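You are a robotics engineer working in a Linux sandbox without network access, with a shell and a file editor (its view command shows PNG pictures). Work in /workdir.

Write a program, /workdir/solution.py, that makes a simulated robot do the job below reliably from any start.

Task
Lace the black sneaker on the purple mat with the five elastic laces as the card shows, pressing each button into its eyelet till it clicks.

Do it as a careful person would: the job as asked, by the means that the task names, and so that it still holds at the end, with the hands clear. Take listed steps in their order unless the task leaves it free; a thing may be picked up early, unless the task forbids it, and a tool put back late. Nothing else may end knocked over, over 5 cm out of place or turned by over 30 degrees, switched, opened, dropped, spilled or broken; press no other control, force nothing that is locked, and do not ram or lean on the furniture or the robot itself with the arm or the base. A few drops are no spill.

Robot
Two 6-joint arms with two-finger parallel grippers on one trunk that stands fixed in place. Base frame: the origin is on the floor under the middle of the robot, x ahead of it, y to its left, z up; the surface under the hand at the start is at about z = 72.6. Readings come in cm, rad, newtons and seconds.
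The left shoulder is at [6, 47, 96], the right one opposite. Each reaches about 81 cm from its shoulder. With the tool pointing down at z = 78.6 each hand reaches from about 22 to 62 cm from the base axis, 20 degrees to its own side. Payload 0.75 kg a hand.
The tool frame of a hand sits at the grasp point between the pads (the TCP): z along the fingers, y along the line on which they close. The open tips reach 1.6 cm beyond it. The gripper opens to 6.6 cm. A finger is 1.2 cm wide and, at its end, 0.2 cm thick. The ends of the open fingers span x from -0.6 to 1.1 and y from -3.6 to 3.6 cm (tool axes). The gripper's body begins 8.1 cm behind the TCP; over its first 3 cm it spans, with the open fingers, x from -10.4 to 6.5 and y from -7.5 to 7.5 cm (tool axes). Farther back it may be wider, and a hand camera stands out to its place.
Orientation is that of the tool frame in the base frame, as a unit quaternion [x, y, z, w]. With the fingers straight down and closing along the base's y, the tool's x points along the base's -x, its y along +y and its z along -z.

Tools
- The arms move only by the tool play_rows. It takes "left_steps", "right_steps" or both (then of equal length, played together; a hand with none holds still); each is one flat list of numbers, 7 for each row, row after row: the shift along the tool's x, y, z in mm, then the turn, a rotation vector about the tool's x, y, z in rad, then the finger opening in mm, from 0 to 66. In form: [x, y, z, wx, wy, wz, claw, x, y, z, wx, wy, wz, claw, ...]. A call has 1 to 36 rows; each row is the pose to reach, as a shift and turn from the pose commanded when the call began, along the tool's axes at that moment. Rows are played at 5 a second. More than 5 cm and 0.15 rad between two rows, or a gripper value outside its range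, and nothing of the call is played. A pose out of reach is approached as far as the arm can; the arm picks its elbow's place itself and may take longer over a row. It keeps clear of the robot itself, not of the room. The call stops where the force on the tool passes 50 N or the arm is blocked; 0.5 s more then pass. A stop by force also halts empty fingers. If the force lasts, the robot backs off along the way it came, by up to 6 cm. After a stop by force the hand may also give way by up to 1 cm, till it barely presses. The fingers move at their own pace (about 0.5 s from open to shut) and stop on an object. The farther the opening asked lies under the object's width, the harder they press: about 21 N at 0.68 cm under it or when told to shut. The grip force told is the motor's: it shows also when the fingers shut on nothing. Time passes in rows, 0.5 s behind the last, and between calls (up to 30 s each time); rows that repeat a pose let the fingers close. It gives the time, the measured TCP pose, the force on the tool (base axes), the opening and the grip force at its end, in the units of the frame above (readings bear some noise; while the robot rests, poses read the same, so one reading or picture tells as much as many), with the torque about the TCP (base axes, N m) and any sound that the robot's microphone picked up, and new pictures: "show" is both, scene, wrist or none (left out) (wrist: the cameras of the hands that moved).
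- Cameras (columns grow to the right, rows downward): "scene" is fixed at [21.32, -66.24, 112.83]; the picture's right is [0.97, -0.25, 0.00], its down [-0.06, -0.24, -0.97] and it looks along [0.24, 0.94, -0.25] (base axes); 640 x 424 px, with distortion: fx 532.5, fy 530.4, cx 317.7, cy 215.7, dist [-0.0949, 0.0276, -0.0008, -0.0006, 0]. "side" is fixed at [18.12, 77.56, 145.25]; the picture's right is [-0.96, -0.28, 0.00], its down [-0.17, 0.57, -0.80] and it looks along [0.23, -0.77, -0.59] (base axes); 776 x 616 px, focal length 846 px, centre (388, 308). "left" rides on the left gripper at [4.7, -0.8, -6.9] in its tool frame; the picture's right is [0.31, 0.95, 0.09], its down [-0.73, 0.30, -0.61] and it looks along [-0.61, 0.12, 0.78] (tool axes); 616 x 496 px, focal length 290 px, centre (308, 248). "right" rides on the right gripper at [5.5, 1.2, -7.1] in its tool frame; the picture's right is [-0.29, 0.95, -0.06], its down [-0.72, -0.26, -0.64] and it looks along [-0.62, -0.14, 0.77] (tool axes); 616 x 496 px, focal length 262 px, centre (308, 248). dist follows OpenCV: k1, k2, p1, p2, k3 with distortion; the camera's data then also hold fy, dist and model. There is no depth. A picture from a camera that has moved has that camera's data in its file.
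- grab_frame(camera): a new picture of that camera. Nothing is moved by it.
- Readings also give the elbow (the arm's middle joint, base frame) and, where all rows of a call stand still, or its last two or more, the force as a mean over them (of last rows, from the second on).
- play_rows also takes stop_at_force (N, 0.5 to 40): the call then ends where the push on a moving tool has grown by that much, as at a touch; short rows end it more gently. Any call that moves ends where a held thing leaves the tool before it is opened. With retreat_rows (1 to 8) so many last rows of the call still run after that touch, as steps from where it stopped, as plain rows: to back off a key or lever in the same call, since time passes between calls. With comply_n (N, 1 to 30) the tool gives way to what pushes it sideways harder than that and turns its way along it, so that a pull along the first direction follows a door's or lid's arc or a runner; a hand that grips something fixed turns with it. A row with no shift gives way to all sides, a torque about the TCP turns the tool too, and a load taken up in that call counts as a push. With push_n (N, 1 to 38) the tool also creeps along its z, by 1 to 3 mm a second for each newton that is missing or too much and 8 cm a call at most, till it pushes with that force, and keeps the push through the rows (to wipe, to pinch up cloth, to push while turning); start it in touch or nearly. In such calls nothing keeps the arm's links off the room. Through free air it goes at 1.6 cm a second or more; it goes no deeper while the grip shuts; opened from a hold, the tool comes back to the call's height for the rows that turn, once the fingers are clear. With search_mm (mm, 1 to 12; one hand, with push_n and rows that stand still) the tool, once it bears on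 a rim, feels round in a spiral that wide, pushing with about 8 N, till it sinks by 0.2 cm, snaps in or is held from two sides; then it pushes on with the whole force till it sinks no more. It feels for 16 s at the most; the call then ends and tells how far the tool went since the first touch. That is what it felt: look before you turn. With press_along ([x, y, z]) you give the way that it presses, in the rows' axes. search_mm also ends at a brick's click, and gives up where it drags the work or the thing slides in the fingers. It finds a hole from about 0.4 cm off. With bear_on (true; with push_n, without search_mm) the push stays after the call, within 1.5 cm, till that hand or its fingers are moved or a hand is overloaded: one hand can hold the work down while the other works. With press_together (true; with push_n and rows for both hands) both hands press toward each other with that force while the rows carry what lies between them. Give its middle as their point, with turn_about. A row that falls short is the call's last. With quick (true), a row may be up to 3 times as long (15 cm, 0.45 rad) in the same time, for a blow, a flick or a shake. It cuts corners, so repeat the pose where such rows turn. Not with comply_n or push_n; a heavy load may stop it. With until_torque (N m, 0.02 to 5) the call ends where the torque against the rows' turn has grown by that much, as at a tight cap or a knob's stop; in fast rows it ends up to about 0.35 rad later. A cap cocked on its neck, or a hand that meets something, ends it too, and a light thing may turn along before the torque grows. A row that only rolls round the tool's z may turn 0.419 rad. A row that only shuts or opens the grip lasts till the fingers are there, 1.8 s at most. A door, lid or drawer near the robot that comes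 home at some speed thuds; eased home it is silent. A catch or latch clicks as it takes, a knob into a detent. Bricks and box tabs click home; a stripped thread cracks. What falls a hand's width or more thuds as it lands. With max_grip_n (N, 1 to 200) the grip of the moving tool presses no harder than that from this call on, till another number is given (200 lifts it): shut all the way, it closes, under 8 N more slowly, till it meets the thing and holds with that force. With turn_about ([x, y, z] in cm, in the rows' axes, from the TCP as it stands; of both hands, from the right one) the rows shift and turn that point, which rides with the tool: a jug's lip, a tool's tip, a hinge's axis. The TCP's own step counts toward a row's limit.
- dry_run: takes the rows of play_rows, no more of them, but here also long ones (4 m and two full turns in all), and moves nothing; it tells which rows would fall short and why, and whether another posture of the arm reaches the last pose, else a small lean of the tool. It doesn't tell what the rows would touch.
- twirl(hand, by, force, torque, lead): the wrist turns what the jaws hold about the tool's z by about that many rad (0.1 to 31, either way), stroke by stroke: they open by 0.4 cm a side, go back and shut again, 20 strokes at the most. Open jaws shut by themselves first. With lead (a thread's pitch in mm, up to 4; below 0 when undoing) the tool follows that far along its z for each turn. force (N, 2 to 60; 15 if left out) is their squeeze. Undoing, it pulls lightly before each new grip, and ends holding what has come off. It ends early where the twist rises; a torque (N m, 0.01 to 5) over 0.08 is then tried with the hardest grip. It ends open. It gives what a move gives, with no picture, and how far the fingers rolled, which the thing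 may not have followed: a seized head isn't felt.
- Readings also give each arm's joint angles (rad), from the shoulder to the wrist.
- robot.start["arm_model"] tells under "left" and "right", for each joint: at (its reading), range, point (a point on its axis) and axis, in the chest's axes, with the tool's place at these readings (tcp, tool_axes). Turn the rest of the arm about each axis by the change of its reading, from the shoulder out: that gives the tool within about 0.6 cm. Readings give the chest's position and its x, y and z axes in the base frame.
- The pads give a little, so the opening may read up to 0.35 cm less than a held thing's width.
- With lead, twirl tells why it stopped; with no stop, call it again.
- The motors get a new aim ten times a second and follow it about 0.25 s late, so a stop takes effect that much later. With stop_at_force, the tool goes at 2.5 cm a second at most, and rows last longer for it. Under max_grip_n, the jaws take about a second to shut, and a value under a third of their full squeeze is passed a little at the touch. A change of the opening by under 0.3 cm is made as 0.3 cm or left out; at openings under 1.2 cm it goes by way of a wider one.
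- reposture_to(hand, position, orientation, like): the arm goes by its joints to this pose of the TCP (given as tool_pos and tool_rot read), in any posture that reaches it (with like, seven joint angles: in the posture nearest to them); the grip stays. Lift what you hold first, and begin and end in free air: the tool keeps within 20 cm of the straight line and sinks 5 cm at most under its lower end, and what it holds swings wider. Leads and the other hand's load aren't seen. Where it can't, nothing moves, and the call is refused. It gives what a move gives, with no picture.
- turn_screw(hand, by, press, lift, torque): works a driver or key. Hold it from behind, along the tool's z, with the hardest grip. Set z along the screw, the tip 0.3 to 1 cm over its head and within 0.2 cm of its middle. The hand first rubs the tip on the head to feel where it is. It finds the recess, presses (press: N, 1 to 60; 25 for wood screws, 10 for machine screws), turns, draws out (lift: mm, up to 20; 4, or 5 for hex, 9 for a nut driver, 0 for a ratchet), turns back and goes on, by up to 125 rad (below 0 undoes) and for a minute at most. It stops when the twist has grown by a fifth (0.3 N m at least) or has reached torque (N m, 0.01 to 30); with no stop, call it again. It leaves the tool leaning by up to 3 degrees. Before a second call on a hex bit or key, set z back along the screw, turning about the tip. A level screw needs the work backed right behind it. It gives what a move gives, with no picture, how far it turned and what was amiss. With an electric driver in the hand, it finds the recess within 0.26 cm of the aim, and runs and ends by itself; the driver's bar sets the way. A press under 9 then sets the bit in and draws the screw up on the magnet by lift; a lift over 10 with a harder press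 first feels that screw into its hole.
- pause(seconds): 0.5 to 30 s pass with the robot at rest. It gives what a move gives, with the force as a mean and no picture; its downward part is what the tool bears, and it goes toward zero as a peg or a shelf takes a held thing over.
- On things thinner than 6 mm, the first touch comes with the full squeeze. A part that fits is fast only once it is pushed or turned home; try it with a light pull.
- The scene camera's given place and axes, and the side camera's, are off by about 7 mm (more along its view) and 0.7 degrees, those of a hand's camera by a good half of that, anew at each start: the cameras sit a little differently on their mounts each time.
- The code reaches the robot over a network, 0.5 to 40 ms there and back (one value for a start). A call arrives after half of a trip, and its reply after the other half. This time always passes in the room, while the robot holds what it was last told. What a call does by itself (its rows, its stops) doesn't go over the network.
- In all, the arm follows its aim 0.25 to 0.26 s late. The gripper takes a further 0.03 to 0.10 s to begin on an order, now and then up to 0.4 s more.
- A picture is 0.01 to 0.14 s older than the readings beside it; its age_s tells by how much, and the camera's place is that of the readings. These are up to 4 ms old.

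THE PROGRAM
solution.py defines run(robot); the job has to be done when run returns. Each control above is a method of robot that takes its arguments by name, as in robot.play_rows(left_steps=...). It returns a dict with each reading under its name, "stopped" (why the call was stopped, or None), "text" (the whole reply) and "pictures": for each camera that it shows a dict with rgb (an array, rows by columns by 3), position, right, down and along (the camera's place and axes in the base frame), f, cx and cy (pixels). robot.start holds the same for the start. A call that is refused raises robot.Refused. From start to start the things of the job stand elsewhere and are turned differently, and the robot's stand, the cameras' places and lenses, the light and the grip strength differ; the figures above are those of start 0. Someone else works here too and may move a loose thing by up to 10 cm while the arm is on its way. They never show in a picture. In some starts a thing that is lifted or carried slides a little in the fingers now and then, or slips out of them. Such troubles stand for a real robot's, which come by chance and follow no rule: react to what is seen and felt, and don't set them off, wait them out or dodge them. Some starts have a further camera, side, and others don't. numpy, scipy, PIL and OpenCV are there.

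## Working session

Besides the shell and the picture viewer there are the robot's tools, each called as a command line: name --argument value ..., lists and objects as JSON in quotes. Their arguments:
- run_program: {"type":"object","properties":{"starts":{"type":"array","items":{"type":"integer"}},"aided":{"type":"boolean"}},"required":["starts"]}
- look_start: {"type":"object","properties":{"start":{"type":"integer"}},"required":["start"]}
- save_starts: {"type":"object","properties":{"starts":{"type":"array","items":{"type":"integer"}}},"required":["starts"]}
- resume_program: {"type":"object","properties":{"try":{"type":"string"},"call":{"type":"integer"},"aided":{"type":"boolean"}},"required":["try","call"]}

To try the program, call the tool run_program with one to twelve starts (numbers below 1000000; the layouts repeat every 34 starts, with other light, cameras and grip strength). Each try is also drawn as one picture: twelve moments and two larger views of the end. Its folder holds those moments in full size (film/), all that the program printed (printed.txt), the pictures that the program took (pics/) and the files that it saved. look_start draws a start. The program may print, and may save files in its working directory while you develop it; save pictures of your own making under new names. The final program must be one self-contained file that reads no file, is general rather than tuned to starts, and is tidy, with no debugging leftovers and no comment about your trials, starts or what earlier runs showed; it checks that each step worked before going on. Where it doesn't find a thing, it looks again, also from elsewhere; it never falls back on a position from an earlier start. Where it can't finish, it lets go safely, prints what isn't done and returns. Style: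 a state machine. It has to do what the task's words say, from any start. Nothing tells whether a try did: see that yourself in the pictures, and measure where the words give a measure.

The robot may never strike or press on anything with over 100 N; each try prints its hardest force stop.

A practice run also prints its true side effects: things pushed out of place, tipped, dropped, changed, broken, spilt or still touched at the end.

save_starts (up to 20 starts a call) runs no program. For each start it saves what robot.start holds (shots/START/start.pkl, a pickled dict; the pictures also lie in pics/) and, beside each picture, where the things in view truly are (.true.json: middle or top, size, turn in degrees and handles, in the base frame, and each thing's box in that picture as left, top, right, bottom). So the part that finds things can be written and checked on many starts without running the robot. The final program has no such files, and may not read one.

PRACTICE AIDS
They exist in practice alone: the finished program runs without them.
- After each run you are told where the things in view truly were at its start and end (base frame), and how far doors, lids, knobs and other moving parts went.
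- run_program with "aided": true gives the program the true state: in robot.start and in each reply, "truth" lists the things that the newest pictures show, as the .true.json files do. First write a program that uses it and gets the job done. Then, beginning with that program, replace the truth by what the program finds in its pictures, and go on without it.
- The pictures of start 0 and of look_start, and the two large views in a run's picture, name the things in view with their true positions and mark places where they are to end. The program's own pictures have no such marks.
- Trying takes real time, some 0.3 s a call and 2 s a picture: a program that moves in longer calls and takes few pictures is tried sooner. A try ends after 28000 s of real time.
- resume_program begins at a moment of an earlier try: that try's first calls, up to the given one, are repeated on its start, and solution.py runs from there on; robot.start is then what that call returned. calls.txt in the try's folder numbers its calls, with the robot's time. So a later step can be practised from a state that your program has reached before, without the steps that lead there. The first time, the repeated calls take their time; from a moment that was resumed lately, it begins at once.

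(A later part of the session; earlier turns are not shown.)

```bash
cd /workdir && cat src/10_geometry.py src/20_arm.py
```

```text
import copy
import itertools

import cv2
import numpy as np
from scipy.ndimage import map_coordinates
from scipy.spatial.transform import Rotation

UP = np.array([0.0, 0.0, 1.0])


# ---------------------------------------------------------------- geometry (cm, rad)

def unit(v):
    v = np.asarray(v, float)
    return v / np.linalg.norm(v, axis=-1, keepdims=True)


def spin(vector):
    return Rotation.from_rotvec(vector).as_matrix()


def spin_of(matrix):
    return Rotation.from_matrix(matrix).as_rotvec()


def about_z(angle):
    c, s = np.cos(angle), np.sin(angle)
    return np.array([[c, -s, 0], [s, c, 0], [0, 0, 1.0]])


def about_y(angle):
    c, s = np.cos(angle), np.sin(angle)
    return np.array([[c, 0, s], [0, 1.0, 0], [-s, 0, c]])


def frame(axes=None, origin=(0, 0, 0)):
    pose = np.eye(4)
    if axes is not None:
        pose[:3, :3] = axes
    pose[:3, 3] = origin
    return pose


def axes_along(z, x_near=None):
    """Axes whose z is given and whose x lies as near as it can to x_near."""
    z = unit(z)
    x = np.eye(3)[np.argmin(abs(z))] if x_near is None else np.asarray(x_near, float)
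    x = unit(x - z * (x @ z))
    return np.column_stack([x, np.cross(z, x), z])


def inverse(pose):
    return frame(pose[:3, :3].T, -pose[:3, :3].T @ pose[:3, 3])


def carry(pose, points):
    return np.asarray(points, float) @ pose[:3, :3].T + pose[:3, 3]


def carry_all(poses, points):
    return points @ poses[:, :3, :3].transpose(0, 2, 1) + poses[:, None, :3, 3]


def shifted(pose, shift):
    return frame(pose[:3, :3], pose[:3, 3] + shift)


def between(a, b, part):
    turn = spin(part * spin_of(a[:3, :3].T @ b[:3, :3]))
    return frame(a[:3, :3] @ turn, a[:3, 3] + part * (b[:3, 3] - a[:3, 3]))


def offset(a, b):
    """Shift and turn that lead from pose a to pose b, in the outer axes."""
    return np.r_[b[:3, 3] - a[:3, 3], spin_of(b[:3, :3] @ a[:3, :3].T)]


def angle_between(a, b):
    return np.arccos(np.clip(unit(a) @ unit(b), -1, 1))


def turn_onto(a, b):
    """The smallest turn that takes direction a to direction b."""
    axis = np.cross(unit(a), unit(b))
    return spin(axis / max(np.linalg.norm(axis), 1e-9) * angle_between(a, b))


def heading(azimuth, tilt):
    """A direction that leans by tilt from straight down, toward azimuth."""
    return np.array([np.sin(tilt) * np.cos(azimuth), np.sin(tilt) * np.sin(azimuth), -np.cos(tilt)])


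# ---------------------------------------------------------------- the arms

UPPER_ARM, ELBOW_BEND, FOREARM, HAND = 30.585, 0.1960, 30.0, 19.97
DECK_EDGE = np.array([19.0, 0.0, 82.0])
JOINT_LOW = np.array([-3.0, -1.78, 0.10, -2.98, -1.78, -2.98])
JOINT_HIGH = np.array([3.0, 1.20, 3.05, 2.98, 2.14, 2.98])
STIFFNESS = np.array([260, 245, 300, 100, 110, 60]) * 100.0
LAG_DOUBT = np.array([1, 8, 4, 2.5, 2, 2, 1.5, 5, 3, 2.5, 3.5, 1]) / 1000

# In the tool frame: where the fingertips hold a thing, their leading corner, and balls (x, y, z, radius) that cover the shut hand.
NIP, CORNER = np.array([0.33, 0.0, 1.24]), np.array([0.8, 0.0, 1.48])
BALLS = np.array([[0.4, 0, 0.7, 1.2], [0.2, 0, -1.5, 2.0], [0, 0, -10, 3.5], [0, 0, -14, 3.5], [0, 0, -19, 4.0],
                  [-8.6, 0, -11.7, 3.1], [-5, 0, -12, 2.5], [5.6, 0, -8.2, 2.0],
                  *[[x, side * y, z, radius] for side in (-1, 1) for x, y, z, radius in (
                      (0, 1.3, -4, 2.0), (0, 2.6, -6.8, 2.4), (1.2, 3.5, -9.3, 2.6), (-1.2, 3.5, -9.3, 2.6),
                      (1.4, 5.8, -9.5, 1.9), (-1.4, 5.8, -9.5, 1.9))]])


class Chain:
    """Kinematics of one arm. Its six joints are counted so that both arms turn the same way."""

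    def __init__(self, shoulder, mirrored):
        self.shoulder = np.array(shoulder, float)
        self.signs = np.array([-1, 1, 1, -1, 1, -1]) if mirrored else np.ones(6)

    def from_reading(self, angles):
        return np.delete(np.array(angles, float), 2) * self.signs

    def to_reading(self, q):
        return [float(a) for a in np.insert(q * self.signs, 2, 0.0)]

    def forward(self, q):
        waist = about_z(q[0])
        fore = waist @ about_y(q[1] + q[2])
        wrist = self.shoulder + UPPER_ARM * (waist @ about_y(q[1] + ELBOW_BEND))[:, 2] + FOREARM * fore[:, 2]
        axes = fore @ about_z(q[3]) @ about_y(q[4]) @ about_z(q[5])
        return frame(axes, wrist + HAND * axes[:, 2])

    def jacobian(self, q):
        here = self.forward(q)
        return np.column_stack([offset(here, self.forward(q + 1e-5 * e)) / 1e-5 for e in np.eye(6)])

    def place_wrist(self, wrist):
        """The first three joints for a place of the wrist; None beyond reach."""
        w = wrist - self.shoulder
        cosine = (w @ w - UPPER_ARM ** 2 - FOREARM ** 2) / (2 * UPPER_ARM * FOREARM)
        if abs(cosine) > 1:
            return None
        fold = np.arccos(cosine)
        lean = np.arctan2(np.hypot(w[0], w[1]), w[2]) - np.arctan2(FOREARM * np.sin(fold), UPPER_ARM + FOREARM * cosine)
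        return np.array([np.arctan2(w[1], w[0]), lean - ELBOW_BEND, fold + ELBOW_BEND])

    def postures(self, pose):
        """The joint angles within their ranges that give this pose."""
        arm = self.place_wrist(pose[:3, 3] - HAND * pose[:3, 2])
        if arm is None:
            return []
        m = (about_z(arm[0]) @ about_y(arm[1] + arm[2])).T @ pose[:3, :3]
        found = []
        for s in (1, -1):
            q = np.r_[arm, np.arctan2(s * m[1, 2], s * m[0, 2]), s * np.arccos(np.clip(m[2, 2], -1, 1)),
                      np.arctan2(s * m[2, 1], -s * m[2, 0])]
            if np.all(q > JOINT_LOW) and np.all(q < JOINT_HIGH):
                found.append(q)
        return found

    def follow(self, q, pose, point=(0, 0, 0), stiff=0.3):
        """Joints near q that put a point of the tool where it is in pose, and its axes about so."""
        grip = frame(None, point)
        weight = np.array([1, 1, 1, 6, 6, 6.0])
        start = q
        for _ in range(8):
            here = self.forward(q)
            jac = self.jacobian(q)
            jac[:3] += np.cross(jac[3:].T, here[:3, :3] @ np.asarray(point, float)).T
            a = np.vstack([weight[:, None] * jac, stiff * np.eye(6)])
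            b = np.r_[weight * offset(here @ grip, pose @ grip), stiff * (start - q)]
            step = np.linalg.lstsq(a, b, rcond=None)[0]
            q = np.clip(q + step * min(1.0, 0.3 / max(abs(step).max(), 1e-9)), JOINT_LOW, JOINT_HIGH)
            if abs(step).max() < 2e-4:
                break
        return q


class Hand:
    """What is known of one arm: its readings, its last command, its camera and its load."""

    def __init__(self, name, start):
        self.name, self.side = name, 1 if name == 'left' else -1
        shoulder = np.array(start['chest position']) + start['arm_model'][name]['point'][1]
        self.chain = Chain(shoulder, name == 'left')
        self.read(start)
        self.command, self.way = self.pose, np.zeros(6)
        self.opening = min(6.6, self.gap)
        self.lag_fix, self.lag_doubt = np.zeros(12), np.diag(LAG_DOUBT ** 2)
        self.camera_fix = np.eye(4)
        self.view = None
        self.held, self.sightings = None, []
        self.shoe = None

    def read(self, reply):
        name = self.name
        if name + '_tool_pos' in reply:
            self.pose = frame(Rotation.from_quat(reply[name + '_tool_rot']).as_matrix(), reply[name + '_tool_pos'])
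            self.q = self.chain.from_reading(reply[name + '_joint angles'])
            self.gap = reply[name + '_finger_gap']
            self.force = np.array(reply[name + '_contact_force'])

    def holds(self):
        return self.opening == 0 and 0.5 < self.gap < 1.5

    def lag(self, q, way):
        """How far each joint rests behind its command; way is from -1 (it falls) to 1 (it rises)."""
        load = np.sin(q[1] + ELBOW_BEND) + 0.6 * np.sin(q[1] + q[2])
        middle = np.array([0, -0.005 - 0.03 * max(load - 1, -0.15), 0.001, 0, 0, 0])
        half = np.array([0.0025, 0.004 + 0.012 * load, 0.008, 0.0035, 0.0045, 0.002])
        return middle + self.lag_fix[:6] + way * (half + self.lag_fix[6:])

    def commands(self, path):
        """The joint commands that make the arm go along path in spite of its friction."""
        steps = np.diff([self.q, *path], axis=0)
        ways = np.clip(steps / 0.002, -1, 1)
        return [q + self.lag(q, way) for q, way in zip(path, ways)], ways[-1]

    def jacobian_at(self, point):
        jac = self.chain.jacobian(self.q)
        jac[:3] += np.cross(jac[3:].T, self.pose[:3, :3] @ np.asarray(point, float)).T
        return jac

    def step(self, shift, point, turn=(0, 0, 0)):
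        """The joint step for a small shift of a point of the tool, mostly by the joints that stick least."""
        weight = np.array([1, 1, 1, 3, 3, 3.0])
        a = np.vstack([weight[:, None] * self.jacobian_at(point), np.diag([2, 3, 3, 1, 1, 1.0])])
        return np.linalg.lstsq(a, np.r_[weight * np.r_[shift, turn], np.zeros(6)], rcond=None)[0]

    def wrist_step(self, shift, point, free):
        """The step of the wrist alone that gives a point of the tool this shift, and any shift along free."""
        roll, pitch, _ = np.linalg.lstsq(np.column_stack([self.jacobian_at(point)[:3, 3:5], 10 * unit(free)]), shift, rcond=0.1)[0]
        return np.array([0, 0, 0, roll, pitch, -roll * np.cos(self.q[4])])

    def flex(self, force, point):
        """How far the commands must lie beyond the joints for a point of the tool to press with this force."""
        return self.jacobian_at(point)[:3].T @ force / STIFFNESS

    def learn_lag(self, before, goal, way):
        """After a free move, fit the lag to what the joints did (a Kalman filter)."""
        change = min(1.0, 0.02 + 1.2 * np.linalg.norm((goal - before)[1:3]) + 0.3 * np.linalg.norm((goal - before)[3:]))
        self.lag_doubt += change * (0.5 * np.diag(LAG_DOUBT ** 2) - 0.5 * self.lag_doubt)
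        jac = self.chain.jacobian(self.q)
        moved = abs(self.q - before) > 0.0025
        driven = moved | (abs(way) == 1)
        effect = jac @ np.hstack([np.diag(driven * 1.0), np.diag(way * driven)])
        noise = np.diag([0.035 ** 2] * 3 + [0.004 ** 2] * 3) + (jac * np.where(driven, 0, 0.0015 ** 2)) @ jac.T
        gain = self.lag_doubt @ effect.T @ np.linalg.inv(effect @ self.lag_doubt @ effect.T + noise)
        self.lag_fix += gain @ jac @ np.clip(goal - self.q, -0.02, 0.02)
        self.lag_doubt -= gain @ effect @ self.lag_doubt


class Setback(Exception):
    """A step did not end as planned."""


class Rig:
    """Both arms, moved along paths of joint angles."""

    def __init__(self, robot):
        self.robot = robot
        self.left, self.right = Hand('left', robot.start), Hand('right', robot.start)
        self.hands = (self.left, self.right)
        self.clicked = False
        self.take(robot.start)

    def other(self, hand):
        return self.right if hand is self.left else self.left

    def take(self, reply):
        self.clicked |= any(word in str(reply.get('heard')) for word in ('snap', 'click'))
        for hand in self.hands:
            hand.read(reply)
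            picture = (reply.get('pictures') or {}).get(hand.name)
            if picture is not None:
                hand.view = View(picture, hand)
        return reply

    def look(self, hand):
        self.take(self.robot.grab_frame(camera=hand.name))
        return hand.view

    def play(self, poses, look):
        """One call: commanded poses, row by row, for each hand in poses."""
        steps, before = {}, {hand: hand.q for hand in poses}
        for hand, rows in poses.items():
            rows = [inverse(hand.command) @ pose for pose in rows]
            steps[hand.name + '_steps'] = [float(x) for p in rows for x in (*10 * p[:3, 3], *spin_of(p[:3, :3]), 10 * hand.opening)]
        reply = self.take(self.robot.play_rows(**steps, show='wrist' if look else 'none'))
        if reply['stopped']:
            for hand in self.hands:
                hand.command = hand.pose
            raise Setback(reply['stopped'])
        for hand, rows in poses.items():
            short = f'{hand.name} hand out of reach' in reply['text']
            hand.command = hand.chain.forward(hand.q + hand.lag(hand.q, np.sign(hand.q - before[hand]))) if short else rows[-1]
        for hand, rows in poses.items():
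            if np.linalg.norm(offset(hand.command, rows[-1]) * [1, 1, 1, 10, 10, 10]) > 3:
                raise Setback(f'the {hand.name} hand does not get to its place')

    def reposture(self, hand, q):
        """Go to a posture from any other, also with the wrist bent the wrong way."""
        pose = hand.chain.forward(q)
        self.take(self.robot.reposture_to(hand=hand.name, position=pose[:3, 3].tolist(), like=hand.chain.to_reading(q),
                                          orientation=Rotation.from_matrix(pose[:3, :3]).as_quat().tolist()))
        hand.command = pose

    def send(self, commands, rest=1, look=False):
        """Play equally long lists of joint commands, cut into rows and calls that are short enough."""
        rows = {hand: [hand.command, *map(hand.chain.forward, commands[hand])] for hand in commands}
        fine = {hand: [] for hand in rows}
        for k in range(len(next(iter(commands.values())))):
            gaps = np.array([offset(r[k], r[k + 1]) for r in rows.values()])
            parts = 1 + int(max(np.linalg.norm(gaps[:, :3], axis=1).max() / 4.5, np.linalg.norm(gaps[:, 3:], axis=1).max() / 0.14))
            for hand, r in rows.items():
                fine[hand] += [between(r[k], r[k + 1], (i + 1) / parts) for i in range(parts)]
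        for r in fine.values():
            r += [r[-1]] * rest
        count = len(next(iter(fine.values())))
        for first in range(0, count, 36):
            self.play({hand: r[first:first + 36] for hand, r in fine.items()}, look and first + 36 >= count)

    def move(self, paths, free=True, **options):
        """Take the hands along their paths, which are equally long. free: they touch nothing."""
        before, commands = {hand: hand.q for hand in paths}, {}
        for hand, path in paths.items():
            commands[hand], hand.way = hand.commands(path)
        self.send(commands, **options)
        for hand, path in paths.items():
            if free:
                hand.learn_lag(before[hand], path[-1], hand.way)

    def go(self, hand, *poses, pace=2.0, **options):
        """Go along straight lines through poses, pace cm a row."""
        q, here, path = hand.q, hand.pose, []
        for pose in poses:
            gap = offset(here, pose)
            count = 1 + int(max(np.linalg.norm(gap[:3]) / pace, np.linalg.norm(gap[3:]) / 0.1))
            for k in range(count):
                q = hand.chain.follow(q, between(here, pose, (k + 1) / count), NIP)
                path.append(q)
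            here = pose
        self.move({hand: path}, **options)

    def swing(self, hand, goal, **options):
        """Go to a posture by the joints, with the fingertips on a straight line."""
        self.move({hand: swing_path(hand.chain, hand.q, goal)}, **options)

    def swing_both(self, goals, **options):
        """Both hands go to their postures, the right one turning sooner where they would come close.

        The distance between their fingertips changes evenly.
        """
        count = max(rows_for(hand.chain, hand.q, goals[hand]) for hand in self.hands)
        part = np.linspace(0, 1, count + 1)[1:, None]
        (a0, a1), (b0, b1) = [(nip_of(hand.chain, hand.q), nip_of(hand.chain, goals[hand])) for hand in self.hands]
        middle = ((1 - part) * (a0 + b0) + part * (a1 + b1)) / 2
        span = (1 - part) * np.linalg.norm(a0 - b0) + part * np.linalg.norm(a1 - b1)
        half = span / 2 * unit((1 - part) * unit(a0 - b0) + part * unit(a1 - b1))
        left, right = self.hands
        path = swing_path(left.chain, left.q, goals[left], middle + half)
        choices = [{left: path, right: swing_path(right.chain, right.q, goals[right], middle - half, haste)} for haste in (0, 1, 2)]
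        note('swing', *[room_along(c) for c in choices])
        self.move(max(choices, key=lambda paths: min(room_along(paths), 2.0)), **options)

    def nudge(self, hand, goal, point=NIP, **options):
        """A short exact move that puts a point of the tool where it is at the tool pose goal."""
        shift = carry(goal, point) - carry(hand.pose, point)
        step = hand.step(shift, point, offset(hand.pose, goal)[3:])
        count = 1 + int(np.linalg.norm(shift) / 0.6)
        self.move({hand: [hand.q + step * (k + 1) / count for k in range(count)]}, **options)

    def bear(self, hand, point, shift, force, aside=(0, 0, 0), sway=0.0):
        """Urge a point of the tool on, so that it presses with this force once it has made that shift, and look.

        Meanwhile the wrist takes the point aside, and sways it across the fingers.
        """
        turn = hand.wrist_step(aside, point, shift)
        hand.way = np.clip((hand.step(0.25 * unit(shift), point) + 2 * turn) / 0.002, -1, 1)
        command = hand.q + hand.step(shift, point) + turn + hand.lag(hand.q, hand.way) + hand.flex(force, point)
        across = hand.wrist_step(sway * hand.pose[:3, 1], point, shift)
        self.send({hand: [command + part * across for part in ((0, 0, 1, 1, -1, -1, 0.5, 0) if sway else (0,))]}, look=True)

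    def grip(self, hand, opening, look=False, lean=0.0, rest=4):
        """Set the fingers, with the joints so little strained that they stay; lean keeps a part of their last strain."""
        hand.opening = opening
        self.move({hand: [hand.q + 0.002 * lean * np.sign(hand.way)]}, rest=rest, look=look, free=False)


def nip_of(chain, q):
    return carry(chain.forward(q), NIP)


def rows_for(chain, start, goal):
    return 1 + int(max(np.linalg.norm(nip_of(chain, goal) - nip_of(chain, start)) / 2.5, abs(goal - start)[3:].sum() / 0.16))


def swing_path(chain, start, goal, track=None, haste=0.0):
    """Joints that turn the wrist from start to goal, early or late by haste, while the fingertips go straight or along track."""
    if track is None:
        track = np.linspace(nip_of(chain, start), nip_of(chain, goal), rows_for(chain, start, goal) + 1)[1:]
    ease = np.array([1, 1, 1, 0.3, 0.3, 0])
    path = []
    for part, place in zip(np.linspace(0, 1, len(track) + 1)[1:], track):
        q = start + (part + haste * part * (1 - part)) * (goal - start)
        for _ in range(4):
            jac = chain.jacobian(q)[:3] * ease
            q = q + ease * (jac.T @ np.linalg.solve(jac @ jac.T + 2 * np.eye(3), place - nip_of(chain, q)))
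            q = np.clip(q, JOINT_LOW, JOINT_HIGH)
        path.append(q)
    return path


def room_between(a, b, balls=BALLS):
    """The free space between two hands at these tool poses."""
    apart = np.linalg.norm(carry(a, balls[:, :3])[:, None] - carry(b, balls[:, :3]), axis=-1)
    return (apart - balls[:, 3] - balls[:, 3, None]).min()


def room_along(paths):
    """The least free space between the bodies of two hands on their paths."""
    poses = [map(hand.chain.forward, path) for hand, path in paths.items()]
    return min(room_between(a, b, BALLS[2:]) for a, b in zip(*poses))
```

```bash
cd /workdir && cat src/30_vision.py src/40_find.py
```

```text
# ---------------------------------------------------------------- shapes

def turned(profile, count=24):
    """Points of a body that is round about z, from (radius, height) pairs."""
    a = np.linspace(0, 2 * np.pi, count, endpoint=False)
    return np.array([[r * np.cos(t), r * np.sin(t), z] for r, z in profile for t in a])


def finger_corners(gap, side, length):
    """The wedge at a finger's end, in the tool frame."""
    return np.array([[x, side * (gap / 2 + y), TIP_Z - back] for back in (0, length)
                     for x in (-0.08 - 0.36 * back, 0.91 + 0.20 * back) for y in (0.097 * back, 0.16 + 0.44 * back)])


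TIP_X, TIP_Z = 0.415, 1.48

# A button's frame sits in the middle of its head; z points along the stud.
HEAD_RADIUS, HEAD_HALF, STUD_LENGTH = 0.55, 0.6, 0.62
STUD_END = np.array([0, 0, HEAD_HALF + STUD_LENGTH])
STUD = turned([(0.21, 0.6), (0.21, 1.17), (0.11, 1.3)], 16)
HEAD = turned([(0.36, -0.60), (0.49, -0.545), (0.55, -0.41), (0.55, 0.6)], 32)
TOP = turned([(0.475, -0.553)], 32)

# Middles and outward axes of the eyelets' faces: the left row from the toe up, then the right row.
# The shoe's frame has x toward the heel and z up.
EYELETS = np.array([[-5.447, 2.115, 1.998], [-3.605, 2.312, 2.538], [-1.673, 2.427, 3.146], [0.160, 2.479, 3.701],
                    [2.157, 2.587, 4.135], [-5.411, -1.896, 1.979], [-3.475, -2.086, 2.544], [-1.692, -2.200, 3.077],
                    [0.133, -2.250, 3.585], [2.127, -2.314, 4.024]])
EYELET_AXES = unit([[-0.180, 0.136, 0.974], [-0.176, 0.192, 0.965], [-0.153, 0.296, 0.943], [-0.128, 0.445, 0.886],
                    [-0.110, 0.553, 0.826], [-0.157, -0.175, 0.972], [-0.147, -0.258, 0.955], [-0.118, -0.376, 0.919],
                    [-0.086, -0.553, 0.828], [-0.104, -0.645, 0.757]])
HOLE = turned([(0.265, HEAD_HALF)])

# The block's frame lies in the middle of its buttons' heads, with x along its row of slots and z up.
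SLOTS = 3.5 * np.arange(-2, 3)
SPAN = {'white': 4.2, 'orange': 5.1, 'blue': 5.43}

# Mixes of red, green and blue in which a button is brighter than whatever lies around it.
TINTS = {'blue': [-1.0, 0.7, 0.3], 'orange': [1.0, -0.2, -0.8], 'redder than wood': [1.0, -1.2, -0.2]}
ON_WOOD = {'blue': 'blue', 'orange': 'redder than wood', 'white': 'white'}
IN_AIR = {'blue': ['blue', 'any'], 'orange': ['orange', 'any'], 'white': ['any']}


# ---------------------------------------------------------------- pictures

def behind(eye, points, middle, radius):
    """Which points a ball hides from the eye."""
    along = unit(points - eye) @ (middle - eye)
    return (along > 0) & (along < np.linalg.norm(points - eye, axis=-1)) & (np.sum((middle - eye) ** 2) - along ** 2 < radius ** 2)


class View:
    """A hand camera's picture, placed by the arm's readings."""

    def __init__(self, picture, hand):
        self.rgb = picture['rgb']
        self.f, self.centre = picture['f'], np.array([picture['cx'], picture['cy']])
        self.gap = hand.gap
        axes = Rotation.from_matrix(np.column_stack([picture['right'], picture['down'], picture['along']])).as_matrix()
        self.mount = inverse(hand.pose) @ frame(axes, picture['position'])
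        self.layers, self.screens = {}, []
        self.place(hand.pose, hand.camera_fix)

    def place(self, tool, camera_fix):
        self.tool, self.camera_fix = tool, camera_fix
        self.pose = tool @ camera_fix @ self.mount
        self.eye = self.pose[:3, 3]
        return self

    def in_hand(self, camera_fix=None):
        """The same picture, placed in the tool's frame."""
        return copy.copy(self).place(np.eye(4), self.camera_fix if camera_fix is None else camera_fix)

    def bare(self):
        """The same picture without its screens."""
        view = copy.copy(self)
        view.screens = []
        return view

    def layer(self, name):
        if name not in self.layers:
            rgb = self.rgb.astype(np.float32)
            if name in TINTS:
                image = rgb @ np.float32(TINTS[name])
            elif name in (0, 1, 2):
                image = rgb[..., name]
            else:
                image = rgb.min(axis=2) if name == 'white' else -rgb.max(axis=2) if name == 'dark' else -rgb.mean(axis=2)
            self.layers[name] = cv2.GaussianBlur(image, (0, 0), 0.7)
        return self.layers[name]

    def depth(self, points):
        return (np.asarray(points) - self.eye) @ self.pose[:3, 2]

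    def project(self, points):
        p = (np.asarray(points) - self.eye) @ self.pose[:3, :3]
        return p[..., :2] / np.maximum(p[..., 2:], 0.5) * self.f + self.centre

    def ray(self, uv):
        uv = (np.asarray(uv, float) - self.centre) / self.f
        return unit(np.concatenate([uv, np.ones_like(uv[..., :1])], axis=-1) @ self.pose[:3, :3].T)

    def at_height(self, uv, z):
        ray = self.ray(uv)
        return self.eye + ray * ((z - self.eye[2]) / np.minimum(ray[..., 2], -0.05))[..., None]

    def sample(self, name, uv, outside=None):
        mode = {'mode': 'nearest'} if outside is None else {'cval': outside}
        return map_coordinates(self.layer(name), [uv[..., 1], uv[..., 0]], order=1, **mode)

    def fall(self, name, inner, outer):
        """By how much a layer falls from inner to outer; 'any' counts every change of colour."""
        if name == 'any':
            return np.sqrt(sum(self.fall(channel, inner, outer) ** 2 for channel in range(3)) / 2)
        return self.sample(name, inner) - self.sample(name, outer)

    def inside(self, points, margin=3):
        uv = self.project(points)
        size = np.array(self.rgb.shape[1::-1])
        return (self.depth(points) > 2) & np.all((uv > margin) & (uv < size - 1 - margin), axis=-1)

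    def clear(self, points, margin=0.06):
        """Which points are in the picture and not behind the hand's own fingers or the screens (balls in the tool frame)."""
        back = inverse(self.tool)
        eye, ends = carry(back, self.eye), carry(back, points)
        seen = self.inside(points)
        for side in (-1, 1):
            walls = np.array([[0, 0, 1], [1, 0, 0.20], [-1, 0, 0.36], [0, -side, -0.097], [0, side, 0.44]])
            limits = walls @ [0, side * self.gap / 2, TIP_Z] + np.array([0, 0.91, 0.08, 0, 0.16]) + margin
            rate = (ends - eye) @ walls.T
            part = (limits - walls @ eye) / np.where(abs(rate) < 1e-9, 1e-9, rate)
            enter = np.where(rate < 0, part, 0).max(axis=-1)
            leave = np.where(rate >= 0, part, 1).min(axis=-1)
            seen &= enter >= np.minimum(leave, 1)
        for middle, radius in self.screens:
            seen &= ~behind(eye, ends, middle, radius)
        return seen

    def outline(self, points, spacing=2.5):
        """Points along the outline of a convex body, and the outward directions there in the picture."""
        uv = self.project(points)
        hull = cv2.convexHull(uv.astype(np.float32), returnPoints=False).ravel()
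        hull = np.r_[hull, hull[0]]
        edges = np.diff(uv[hull], axis=0)
        run = np.r_[0, np.cumsum(np.linalg.norm(edges, axis=1) + 1e-9)]
        count = int(np.clip(run[-1] / spacing, 12, 160))
        at = (np.arange(count) + 0.5) / count * run[-1]
        k = np.searchsorted(run, at) - 1
        part = ((at - run[k]) / np.diff(run)[k])[:, None]
        depth = self.depth(points)[:, None]
        part = part * depth[hull[k]] / (part * depth[hull[k]] + (1 - part) * depth[hull[k + 1]])
        rim = points[hull[k]] + part * (points[hull[k + 1]] - points[hull[k]])
        normals = unit(edges[k][:, ::-1] * [1, -1] + 1e-9)
        return rim, normals * np.sign(((self.project(rim) - uv.mean(axis=0)) * normals).sum(axis=1))[:, None]

    def edges(self, name, uv, normals, reach):
        """Along each normal, where the layer falls most steeply, and by how much."""
        along = np.arange(-reach - 1, reach + 1.01, 0.25)
        line = uv[:, None] + along[:, None] * normals[:, None]
        fall = self.fall(name, line[:, :-8], line[:, 8:])
        best = fall.argmax(axis=1)
        k = np.clip(best, 1, fall.shape[1] - 2)
        a, b, c = (fall[np.arange(len(uv)), k + i] for i in (-1, 0, 1))
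        place = along[k + 4] + 0.125 * np.clip((a - c) / np.minimum(a - 2 * b + c, -1e-6), -1, 1)
        return place, np.where(best == k, b, 0.0)


class Fit:
    """A pose fitted to outlines, with its information matrix and how well each part was seen."""

    def __init__(self, pose, information, support, counts):
        self.pose, self.information, self.support, self.counts = pose, information, support, counts


def fit_outlines(parts, guess, sigma, reaches, expected=None, mask=None):
    """Move a rigid body till its outlines lie on the edges in the pictures.

    parts: (view, layer, points of a convex part in the body's frame); sigma: how far the body may
    lie from expected, along and about its own axes; mask(view, points): which points can be seen.
    """
    pose, expected = guess, guess if expected is None else expected
    prior = np.diag(1 / np.asarray(sigma, float) ** 2)
    for reach in reaches:
        information, support, counts = prior.copy(), [], []
        error = inverse(pose) @ expected
        pull = prior @ np.r_[error[:3, 3], spin_of(error[:3, :3])]
        for view, layer, points in parts:
            rim, normals = view.outline(carry(pose, points))
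            seen = view.clear(rim) if mask is None else mask(view, rim)
            rim, normals = rim[seen], normals[seen]
            counts.append(len(rim))
            if len(rim) < 4:
                support.append(0.0)
                continue
            uv = view.project(rim)
            place, fall = view.edges(layer, uv, normals, reach)
            good = fall > np.clip(0.25 * np.percentile(fall, 75), 4, 14)
            weight = good / (1 + (place / (0.3 * reach)) ** 2) / 0.6 ** 2
            support.append(float(np.mean(good & (abs(place) < 1.0))))
            slope = np.column_stack([((view.project(rim + 0.01 * axis) - uv) * normals).sum(axis=1) / 0.01
                                     for axis in pose[:3, :3].T])
            jac = np.hstack([slope, np.cross(carry(inverse(pose), rim), slope)])
            information += (jac.T * weight) @ jac
            pull += (jac.T * weight) @ place
        step = np.linalg.solve(information, pull)
        pose = pose @ frame(spin(step[3:]), step[:3])
    return Fit(pose, information, np.array(support), np.array(counts))


def find_camera_fix(views):
    """From pictures of the open fingers: how the camera truly sits on the hand, and how well that fits."""
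    views = [view.in_hand(np.eye(4)) for view in views]
    eye = views[0].eye
    start = frame(None, eye)
    parts = [(view, 'dark', finger_corners(view.gap, side, 3.2) - eye) for view in views for side in (-1, 1)]
    axes = axes_along([TIP_X, 0, TIP_Z] - eye)
    ticks = np.arange(-1.3, 1.31, 0.1)
    across = np.array(list(itertools.product(ticks, ticks))) @ axes[:, :2].T
    found = []
    for depth in np.arange(-2.0, 2.01, 0.2):
        total = np.zeros(len(across))
        for view, layer, points in parts:
            rim, normals = view.outline(points + eye + depth * axes[:, 2], 5.0)
            keep = rim[:, 2] - depth * axes[2, 2] > TIP_Z - 2.4
            uv = view.project(rim[keep] + across[:, None])
            fall = view.fall(layer, uv - 2.5 * normals[keep], uv + 2.5 * normals[keep])
            total += np.tanh(fall / 50).mean(axis=1)
        found.append((total.max(), shifted(start, depth * axes[:, 2] + across[total.argmax()])))
    fits = []
    for _, pose in sorted(found, key=lambda f: -f[0])[:6]:
        def near_tip(view, points, lift=pose[2, 3] - eye[2]):
            return view.inside(points) & (points[..., 2] - lift > TIP_Z - 2.4)
        fits.append(fit_outlines(parts, pose, [0.6] * 3 + [0.007] * 3, (4, 3, 2, 2, 2), start, near_tip))
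    fit = max(fits, key=lambda f: f.support.mean())
    return inverse(fit.pose @ inverse(start)), min(fit.support[0::2].max(), fit.support[1::2].max())


# ---------------------------------------------------------------- finding things

# How a band on the block differs from the wood beside it, in log red, green and blue.
BAND_ON_WOOD = {'white': [0.07, 0.27, 0.55], 'orange': [0.02, -0.33, -0.9], 'blue': [-1.05, -0.3, 0.45]}


def search_block(view, middle, radius, slots, azimuths, cell=0.175):
    """Where the block lies around middle: its frame, the match from 0 to 1 and the colour in each slot.

    slots: for each slot the colours that it may hold, with None for an empty one.
    """
    ticks = np.arange(-radius - 10, radius + 10, cell)
    ground = middle + np.stack(np.meshgrid(ticks, ticks, [0.0]), axis=-1)[:, :, 0]
    uv = view.project(ground).astype(np.float32)
    plan = cv2.remap(np.log(view.rgb.astype(np.float32) + 12), uv[..., 0], uv[..., 1], cv2.INTER_LINEAR)
    plan[~view.clear(ground)] = 0
    bright = np.log(np.percentile(view.rgb[..., 0], 90) + 12)
    length, flank, half = round(4.2 / cell), round(1.4 / cell), (len(ticks) - 1) / 2
    within = np.hypot(ticks, ticks[:, None]) < radius
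    best = (-1.0, None, None)
    for azimuth in azimuths:
        turn = cv2.getRotationMatrix2D((half, half), np.degrees(azimuth), 1)
        strips = cv2.blur(cv2.warpAffine(plan, turn, plan.shape[:2]), (2, length))
        red, green, blue = np.moveaxis(strips, -1, 0)
        not_wood = (4 * np.maximum(0.3 - (red - blue), 0) + 4 * np.maximum(0.1 - (green - blue), 0)
                    + 2 * np.maximum(bright - 0.6 - red, 0))
        match = {}
        for colour in set().union(*slots):
            sides = []
            for way in (flank, -flank):
                change = strips - np.roll(strips, way, axis=1)
                if colour is None:
                    value = 0.45 - np.linalg.norm(change, axis=-1)
                else:
                    sign = np.float32(BAND_ON_WOOD[colour])
                    part = change @ sign / (sign @ sign)
                    value = np.minimum(part, 1) - np.linalg.norm(change - part[..., None] * sign, axis=-1) / np.linalg.norm(sign)
                sides.append(value - np.roll(not_wood, way, axis=1))
            match[colour] = cv2.blur(cv2.dilate(np.maximum(np.minimum(*sides), 0), np.ones((1, 5))), (3, 1))
        values = [np.array([np.roll(match[c], -round(x / cell), axis=1) for c in colours]) for x, colours in zip(SLOTS, slots)]
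        total = sum(v.max(axis=0) for v in values) * within / len(slots)
        row, column = np.unravel_index(total.argmax(), total.shape)
        if total[row, column] > best[0]:
            spot = middle + np.r_[(cv2.invertAffineTransform(turn) @ [column, row, 1] - half) * cell, 0]
            best = (total[row, column], frame(about_z(azimuth), spot),
                    [colours[v[:, row, column].argmax()] for v, colours in zip(values, slots)])
    return best[1], best[0], best[2]


def stand(slot, colour, end):
    """The frame of a button in the block, in the block's frame; end is 1 on the left and -1 on the right."""
    return frame(axes_along(-UP, [0, 1, 0]), [SLOTS[slot], end * SPAN[colour] / 2, 0])


def fit_block(views, guess, colours, taken, sigma):
    """The pose of the block from the outlines of its buttons and holes; also which of them were seen well."""
    marks = [(view, slot, end) for view in views for slot in range(len(SLOTS)) for end in (1, -1)]
    parts = [(view, 'hole' if slot in taken else ON_WOOD[colours[slot]],
              carry(stand(slot, colours[slot], end), HOLE if slot in taken else HEAD)) for view, slot, end in marks]
    depth = np.median(np.maximum(views[-1].depth(carry(guess, SLOTS[:, None] * [1, 0, 0])), 8))
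    reaches = np.maximum(np.array([0.25, 0.18, 0.12, 0.08, 0, 0]) * views[-1].f / depth, [3, 3, 3, 2, 2, 2])
    starts = [guess, climb(outline_score(parts, guess, 0.25), guess, np.minimum(sigma, [0.6, 0.6, 0.9, 0.035, 0.035, 0.06]))]
    fit = max((fit_outlines(parts, pose, sigma, reaches, guess) for pose in starts), key=lambda f: f.support.sum())
    fit.seen = [(slot, end) for (view, slot, end), support in zip(marks, fit.support) if view is views[-1] and support > 0.5]
    return fit


def climb(score, pose, sigma, rounds=5, count=400):
    """Search near pose for the best score, by ever closer random tries along and about its axes."""
    random = np.random.default_rng(0)
    sigma = np.asarray(sigma, float)
    mean, spread = np.zeros(6), sigma
    for _ in range(rounds):
        tries = mean + spread * random.standard_normal((count, 6))
        poses = np.tile(np.eye(4), (count, 1, 1))
        poses[:, :3, :3], poses[:, :3, 3] = spin(tries[:, 3:]), tries[:, :3]
        values = score(pose @ poses) - 0.004 * ((tries / sigma) ** 2).sum(axis=1)
        best = tries[np.argsort(-values)[:count // 20]]
        mean, spread = best.mean(axis=0), 1.2 * best.std(axis=0) + 0.03 * sigma
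    return pose @ frame(spin(mean[3:]), mean[:3])


def outline_score(parts, pose, width, mask=None):
    """A function that tells for poses near pose how well the parts' outlines lie on edges."""
    rims = []
    for view, layer, points in parts:
        rim, normals = view.outline(carry(pose, points), 4.0)
        seen = view.clear(rim) if mask is None else mask(view, rim)
        pixels = max(1.2, width * view.f / view.depth(rim).mean())
        rims.append((view, layer, carry(inverse(pose), rim[seen]), pixels * normals[seen]))
    count = max(1, sum(len(r[2]) for r in rims))

    def score(poses):
        total = np.zeros(len(poses))
        for view, layer, rim, outward in rims:
            uv = view.project(carry_all(poses, rim))
            total += np.tanh(view.fall(layer, uv - outward, uv + outward) / (25 if layer == 'any' else 60)).sum(axis=1)
        return total / count
    return score


def find_rings(view):
    """Places in the picture of dark discs inside a bright rim."""
    grey = cv2.resize(view.rgb.min(axis=2), None, fx=2, fy=2, interpolation=cv2.INTER_CUBIC)
    grey = cv2.GaussianBlur(grey, (0, 0), 0.8)
    seen = []
    for level in np.geomspace(30, 230, 18):
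        contours, tree = cv2.findContours((grey > level).astype(np.uint8), cv2.RETR_CCOMP, cv2.CHAIN_APPROX_NONE)
        for k, contour in enumerate(contours):
            if tree[0, k, 3] >= 0 and 8 <= len(contour) <= 200:
                m = cv2.moments(contour)
                box = np.sqrt(max(m['mu20'] * m['mu02'] - m['mu11'] ** 2, 0))
                if m['m00'] > 6 and m['m00'] ** 2 > 0.96 * 4 * np.pi * box > 5 * (m['mu20'] + m['mu02']):
                    seen.append([m['m10'] / m['m00'] / 2 - 0.25, m['m01'] / m['m00'] / 2 - 0.25])
    seen = np.reshape(seen, (-1, 2))
    return seen[(np.linalg.norm(seen[:, None] - seen, axis=-1) < 1.2).sum(axis=1) >= 3]


def seat(k):
    """The frame of a button that sits in eyelet k, in the shoe's frame; its x points to the toe."""
    return frame(axes_along(-EYELET_AXES[k], [-1, 0, 0]), EYELETS[k] + HEAD_HALF * EYELET_AXES[k])


def shoe_marks(view, pose, laced):
    """The eyelets that face the camera and the buttons in the shoe, as (eyelet, layer, points)."""
    marks, eye = [], carry(inverse(pose), view.eye)
    for k in range(len(EYELETS)):
        facing = unit(eye - EYELETS[k]) @ EYELET_AXES[k]
        if k not in laced and any(behind(eye, EYELETS[k], seat(n)[:3, 3], 0.7) for n in laced):
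            continue
        if k in laced and facing > 0:
            marks.append((k, laced[k], carry(seat(k), HEAD)))
        elif facing > 0.3:
            marks.append((k, 'hole', carry(seat(k), HOLE)))
    return marks


def search_shoe(view, guess, laced, reach, turn):
    """Poses of the shoe near guess at which its eyelets and buttons meet rings and colours."""
    scale = view.f / max(view.depth(carry(guess, EYELETS)).mean(), 8.0)
    free = np.full(view.rgb.shape[:2], 255, np.uint8)
    rings = np.round(find_rings(view)).astype(int).clip(0, np.array(free.shape[::-1]) - 1)
    free[rings[:, 1], rings[:, 0]] = 0
    view.layers['ring'] = np.exp(-(cv2.distanceTransform(free, cv2.DIST_L2, 5) / (0.45 * scale)) ** 2)
    for colour in set(laced.values()):
        tinted = np.clip(view.layer(colour) / 25 - (4 if colour == 'white' else 0.6), 0, 1)
        view.layers['spot ' + colour] = (cv2.GaussianBlur(tinted, (0, 0), 0.3 * scale)
                                         - 0.7 * cv2.GaussianBlur(tinted, (0, 0), 1.0 * scale)) * 1.5
    spots = [('spot ' + laced[k], seat(k)[:3, 3]) if k in laced else ('ring', EYELETS[k]) for k in range(len(EYELETS))]

    def score(poses):
        return sum(view.sample(layer, view.project(carry_all(poses, point[None])), 0.0)[:, 0] for layer, point in spots) / len(spots)

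    ticks = np.arange(-reach, reach + 0.01, 0.45)
    shifts = np.array(list(itertools.product(ticks, ticks, (-1.0, 0, 1.0) if reach > 3 else (0,))))
    middle = frame(None, EYELETS.mean(axis=0))
    found = []
    for angle in np.arange(-turn, turn + 0.001, 0.1):
        poses = np.tile(guess @ middle @ frame(about_z(angle)) @ inverse(middle), (len(shifts), 1, 1))
        poses[:, :3, 3] += shifts
        values = score(poses)
        found += [(values[k], poses[k]) for k in np.argsort(-values)[:12]]
    picks = []
    for _, pose in sorted(found, key=lambda f: -f[0]):
        apart = [np.linalg.norm(view.project(carry(pose, EYELETS)) - view.project(carry(p, EYELETS)), axis=1).mean() for p in picks]
        if len(picks) < 4 and min(apart, default=np.inf) > scale:
            picks.append(pose)
    return [climb(lambda poses: score(poses @ inverse(middle)), pose @ middle, [0.4, 0.4, 0.8, 0.03, 0.03, 0.05]) @ inverse(middle)
            for pose in picks]


def fit_shoe(views, guess, laced, sigma, loose=0.15):
    """The pose of the shoe from the outlines of its eyelets and buttons; also which of them were seen well."""
    middle = frame(None, EYELETS.mean(axis=0))
    marks = [(view, *mark) for view in views for mark in shoe_marks(view, guess, laced)]
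    parts = [(view, layer, points - middle[:3, 3]) for view, _, layer, points in marks]
    pose = guess @ middle
    if loose:
        pose = climb(outline_score(parts, pose, 0.12), pose, np.minimum(sigma, loose * np.array([1, 1, 1.5, 0.1, 0.1, 0.1])))
    fit = fit_outlines(parts, pose, sigma, (2.5, 2, 1.5, 1.5), guess @ middle)
    fit.pose = fit.pose @ inverse(middle)
    fit.seen = sorted({k for (view, k, _, _), support in zip(marks, fit.support) if view is views[-1] and support > 0.6})
    fit.missed = sorted({k for (_, k, _, _), support, count in zip(marks, fit.support, fit.counts) if count >= 10 and support < 0.35})
    fit.score = np.sum((fit.support - 0.45) * np.minimum(fit.counts / 12, 1) * (fit.counts >= 4))
    return fit


def find_shoe(view, guess, laced, reach, turn):
    """The best fit of the shoe near guess; its lead tells how much better it is than any that takes one eyelet for another."""
    def fit_at(pose):
        fit = fit_shoe([view], pose, laced, min(1.0, reach / 3) * np.array([1, 1, 1, 0.08, 0.08, 0.1]))
        fit.score -= 0.5 * (shoe_gap(fit.pose, guess) / reach) ** 2
        return fit

    fits = [fit_at(pose) for pose in [guess, *search_shoe(view, guess, laced, reach, turn)]]
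    best = max(fits, key=lambda fit: fit.score)
    row = (EYELETS[4] - EYELETS[0] + EYELETS[9] - EYELETS[5]) / 8
    fits += [fit_at(best.pose @ frame(None, shift)) for shift in (row, -row)]
    best = max(fits, key=lambda fit: fit.score)
    spots = view.project(carry(best.pose, EYELETS))
    pitch = np.linalg.norm(spots[4] - spots[0]) / 4
    rivals = [fit.score for fit in fits if np.median(np.linalg.norm(view.project(carry(fit.pose, EYELETS)) - spots, axis=1)) > pitch / 2]
    best.lead = best.score - max(rivals, default=0)
    return best


def shoe_gap(a, b):
    """How far the eyelets lie apart at two poses of the shoe."""
    return np.linalg.norm(carry(a, EYELETS) - carry(b, EYELETS), axis=1).mean()


def scan(view, score, pose, reach, count=6):
    """The best poses, each apart from the others, among shifts of pose across and along the line of sight."""
    axes = axes_along(pose[:3, 3] - view.eye)
    ticks = np.arange(-reach, reach + 0.001, 0.1)
    shifts = np.array(list(itertools.product(ticks, ticks, (-reach / 2, 0, reach / 2))))
    poses = np.tile(pose, (len(shifts), 1, 1))
    poses[:, :3, 3] += shifts @ axes.T
    values, best = score(poses) - 0.05 * (shifts[:, :2] ** 2).sum(axis=1) / reach ** 2, []
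    while len(best) < count and values.max() > -np.inf:
        best.append(values.argmax())
        values[np.linalg.norm(shifts[:, :2] - shifts[best[-1], :2], axis=1) < 0.3] = -np.inf
    return poses[best]


def fit_hanging(view, colour, guess, reach):
    """The pose of a button that hangs on its band with the stud up; of two buttons it is the lower."""
    poses = [pose for layer in sorted({colour, IN_AIR[colour][0]})
             for pose in scan(view, outline_score([(view, layer, HEAD)], guess, 0.15), guess, reach)]
    parts = [(view, layer, HEAD) for layer in IN_AIR[colour]]

    def score(fit):
        shift = fit.pose[:3, 3] - guess[:3, 3]
        return fit.support.mean() - 0.1 * shift @ shift / reach ** 2 - 0.03 * shift[2]

    return max((fit_outlines(parts, pose, [1, 1, 1, 0.05, 0.05, 0.01], (4, 3, 2, 2, 1.5)) for pose in poses), key=score)


def fit_standing(view, colour, upright, play=0.05):
    """The pose of a button whose stud sticks in an eyelet, where it may lean and has so much play along it; also how well it is seen."""
    foot = frame(None, [0, 0, HEAD_HALF + 0.45])
    parts = [(view, colour, HEAD - foot[:3, 3])]
    pose, sigma = upright @ foot, [0.045, 0.045, play, 0.15, 0.15, 0.002]
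    fit = fit_outlines(parts, climb(outline_score(parts, pose, 0.12), pose, sigma), sigma, (3, 2, 2, 1.5), pose)
    return fit.pose @ inverse(foot), fit.support[0]


def fit_held(views, colour, guess, swivel):
    """The pose in the tool frame of a button between the fingers, which may have slid, and swivelled so far, from guess.

    Also gives how well its head is seen. The button keeps its place from picture to picture, the ground behind it does not.
    """
    views = [view.in_hand() for view in views]
    last = views[-1]
    last.gap, last.screens = 2 * HEAD_RADIUS, []
    way = unit(unit(np.cross([0, 1, 0], guess[:3, 3] - last.eye)) + guess[:3, 2])
    slips = np.array(list(itertools.product(np.arange(-0.5, 0.501, 0.025), np.arange(-0.175, 0.18, 0.035))))
    shifts = slips[:, :1] * way + (slips[:, 1:] - guess[1, 3]) * [0, 1, 0]
    inner = last.project(carry(guess, 0.8 * HEAD[::3]) + shifts[:, None])
    foreign = sum(np.clip(last.sample(tint, inner) / 30 - 1, 0, 1).mean(axis=1) for tint in ('blue', 'orange') if tint != colour)

    def evidence(rim, normals, layer, scale):
        uv = last.project(rim + shifts[:, None])
        return np.tanh([view.fall(layer, uv - 1.2 * normals, uv + 1.2 * normals) / scale for view in views])

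    def detail(pose, points, side, scale):
        """The evidence for a part's outline inside (side 1) or outside (side -1) that of the head."""
        cover = cv2.convexHull(last.project(carry(pose, HEAD)).astype(np.float32))
        rim, normals = last.outline(carry(pose, points), 1.5)
        depths = np.array([cv2.pointPolygonTest(cover, (float(u), float(v)), True) for u, v in last.project(rim)])
        seen = last.clear(rim) & (side * (depths - 0.5) > 2.5)
        return evidence(rim[seen], normals[seen], 'any', scale)

    found = []
    for angle in np.arange(-swivel, swivel + 0.001, 0.05):
        pose = guess @ frame(about_y(angle))
        rim, normals = last.outline(carry(pose, HEAD))
        seen = last.clear(rim)
        head = np.mean([evidence(rim[seen], normals[seen], layer, 60) for layer in IN_AIR[colour]], axis=(0, 1)).sum(axis=1) / max(seen.sum(), 1)
        stud, top = detail(pose, STUD, -1, 30).min(axis=0) - 0.28, detail(pose, TOP, 1, 38).mean(axis=0) - 0.4
        details = 0.02 * stud.sum(axis=1) + (0.5 if swivel else 0.15) * top.sum(axis=1) / max(top.shape[1], 10)
        sunk = np.maximum(-0.2 - jut(pose) - shifts @ pose[:3, 2], 0)
        doubt = foreign + sunk + 0.12 * abs(slips[:, 0]) + 2 * slips[:, 1] ** 2 + 0.3 * min(abs(angle), 0.3)
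        score = head + details - doubt
        best = score.argmax()
        found.append((score[best], shifted(pose, shifts[best]), head[best]))
    return max(found, key=lambda f: f[0])[1:]
```

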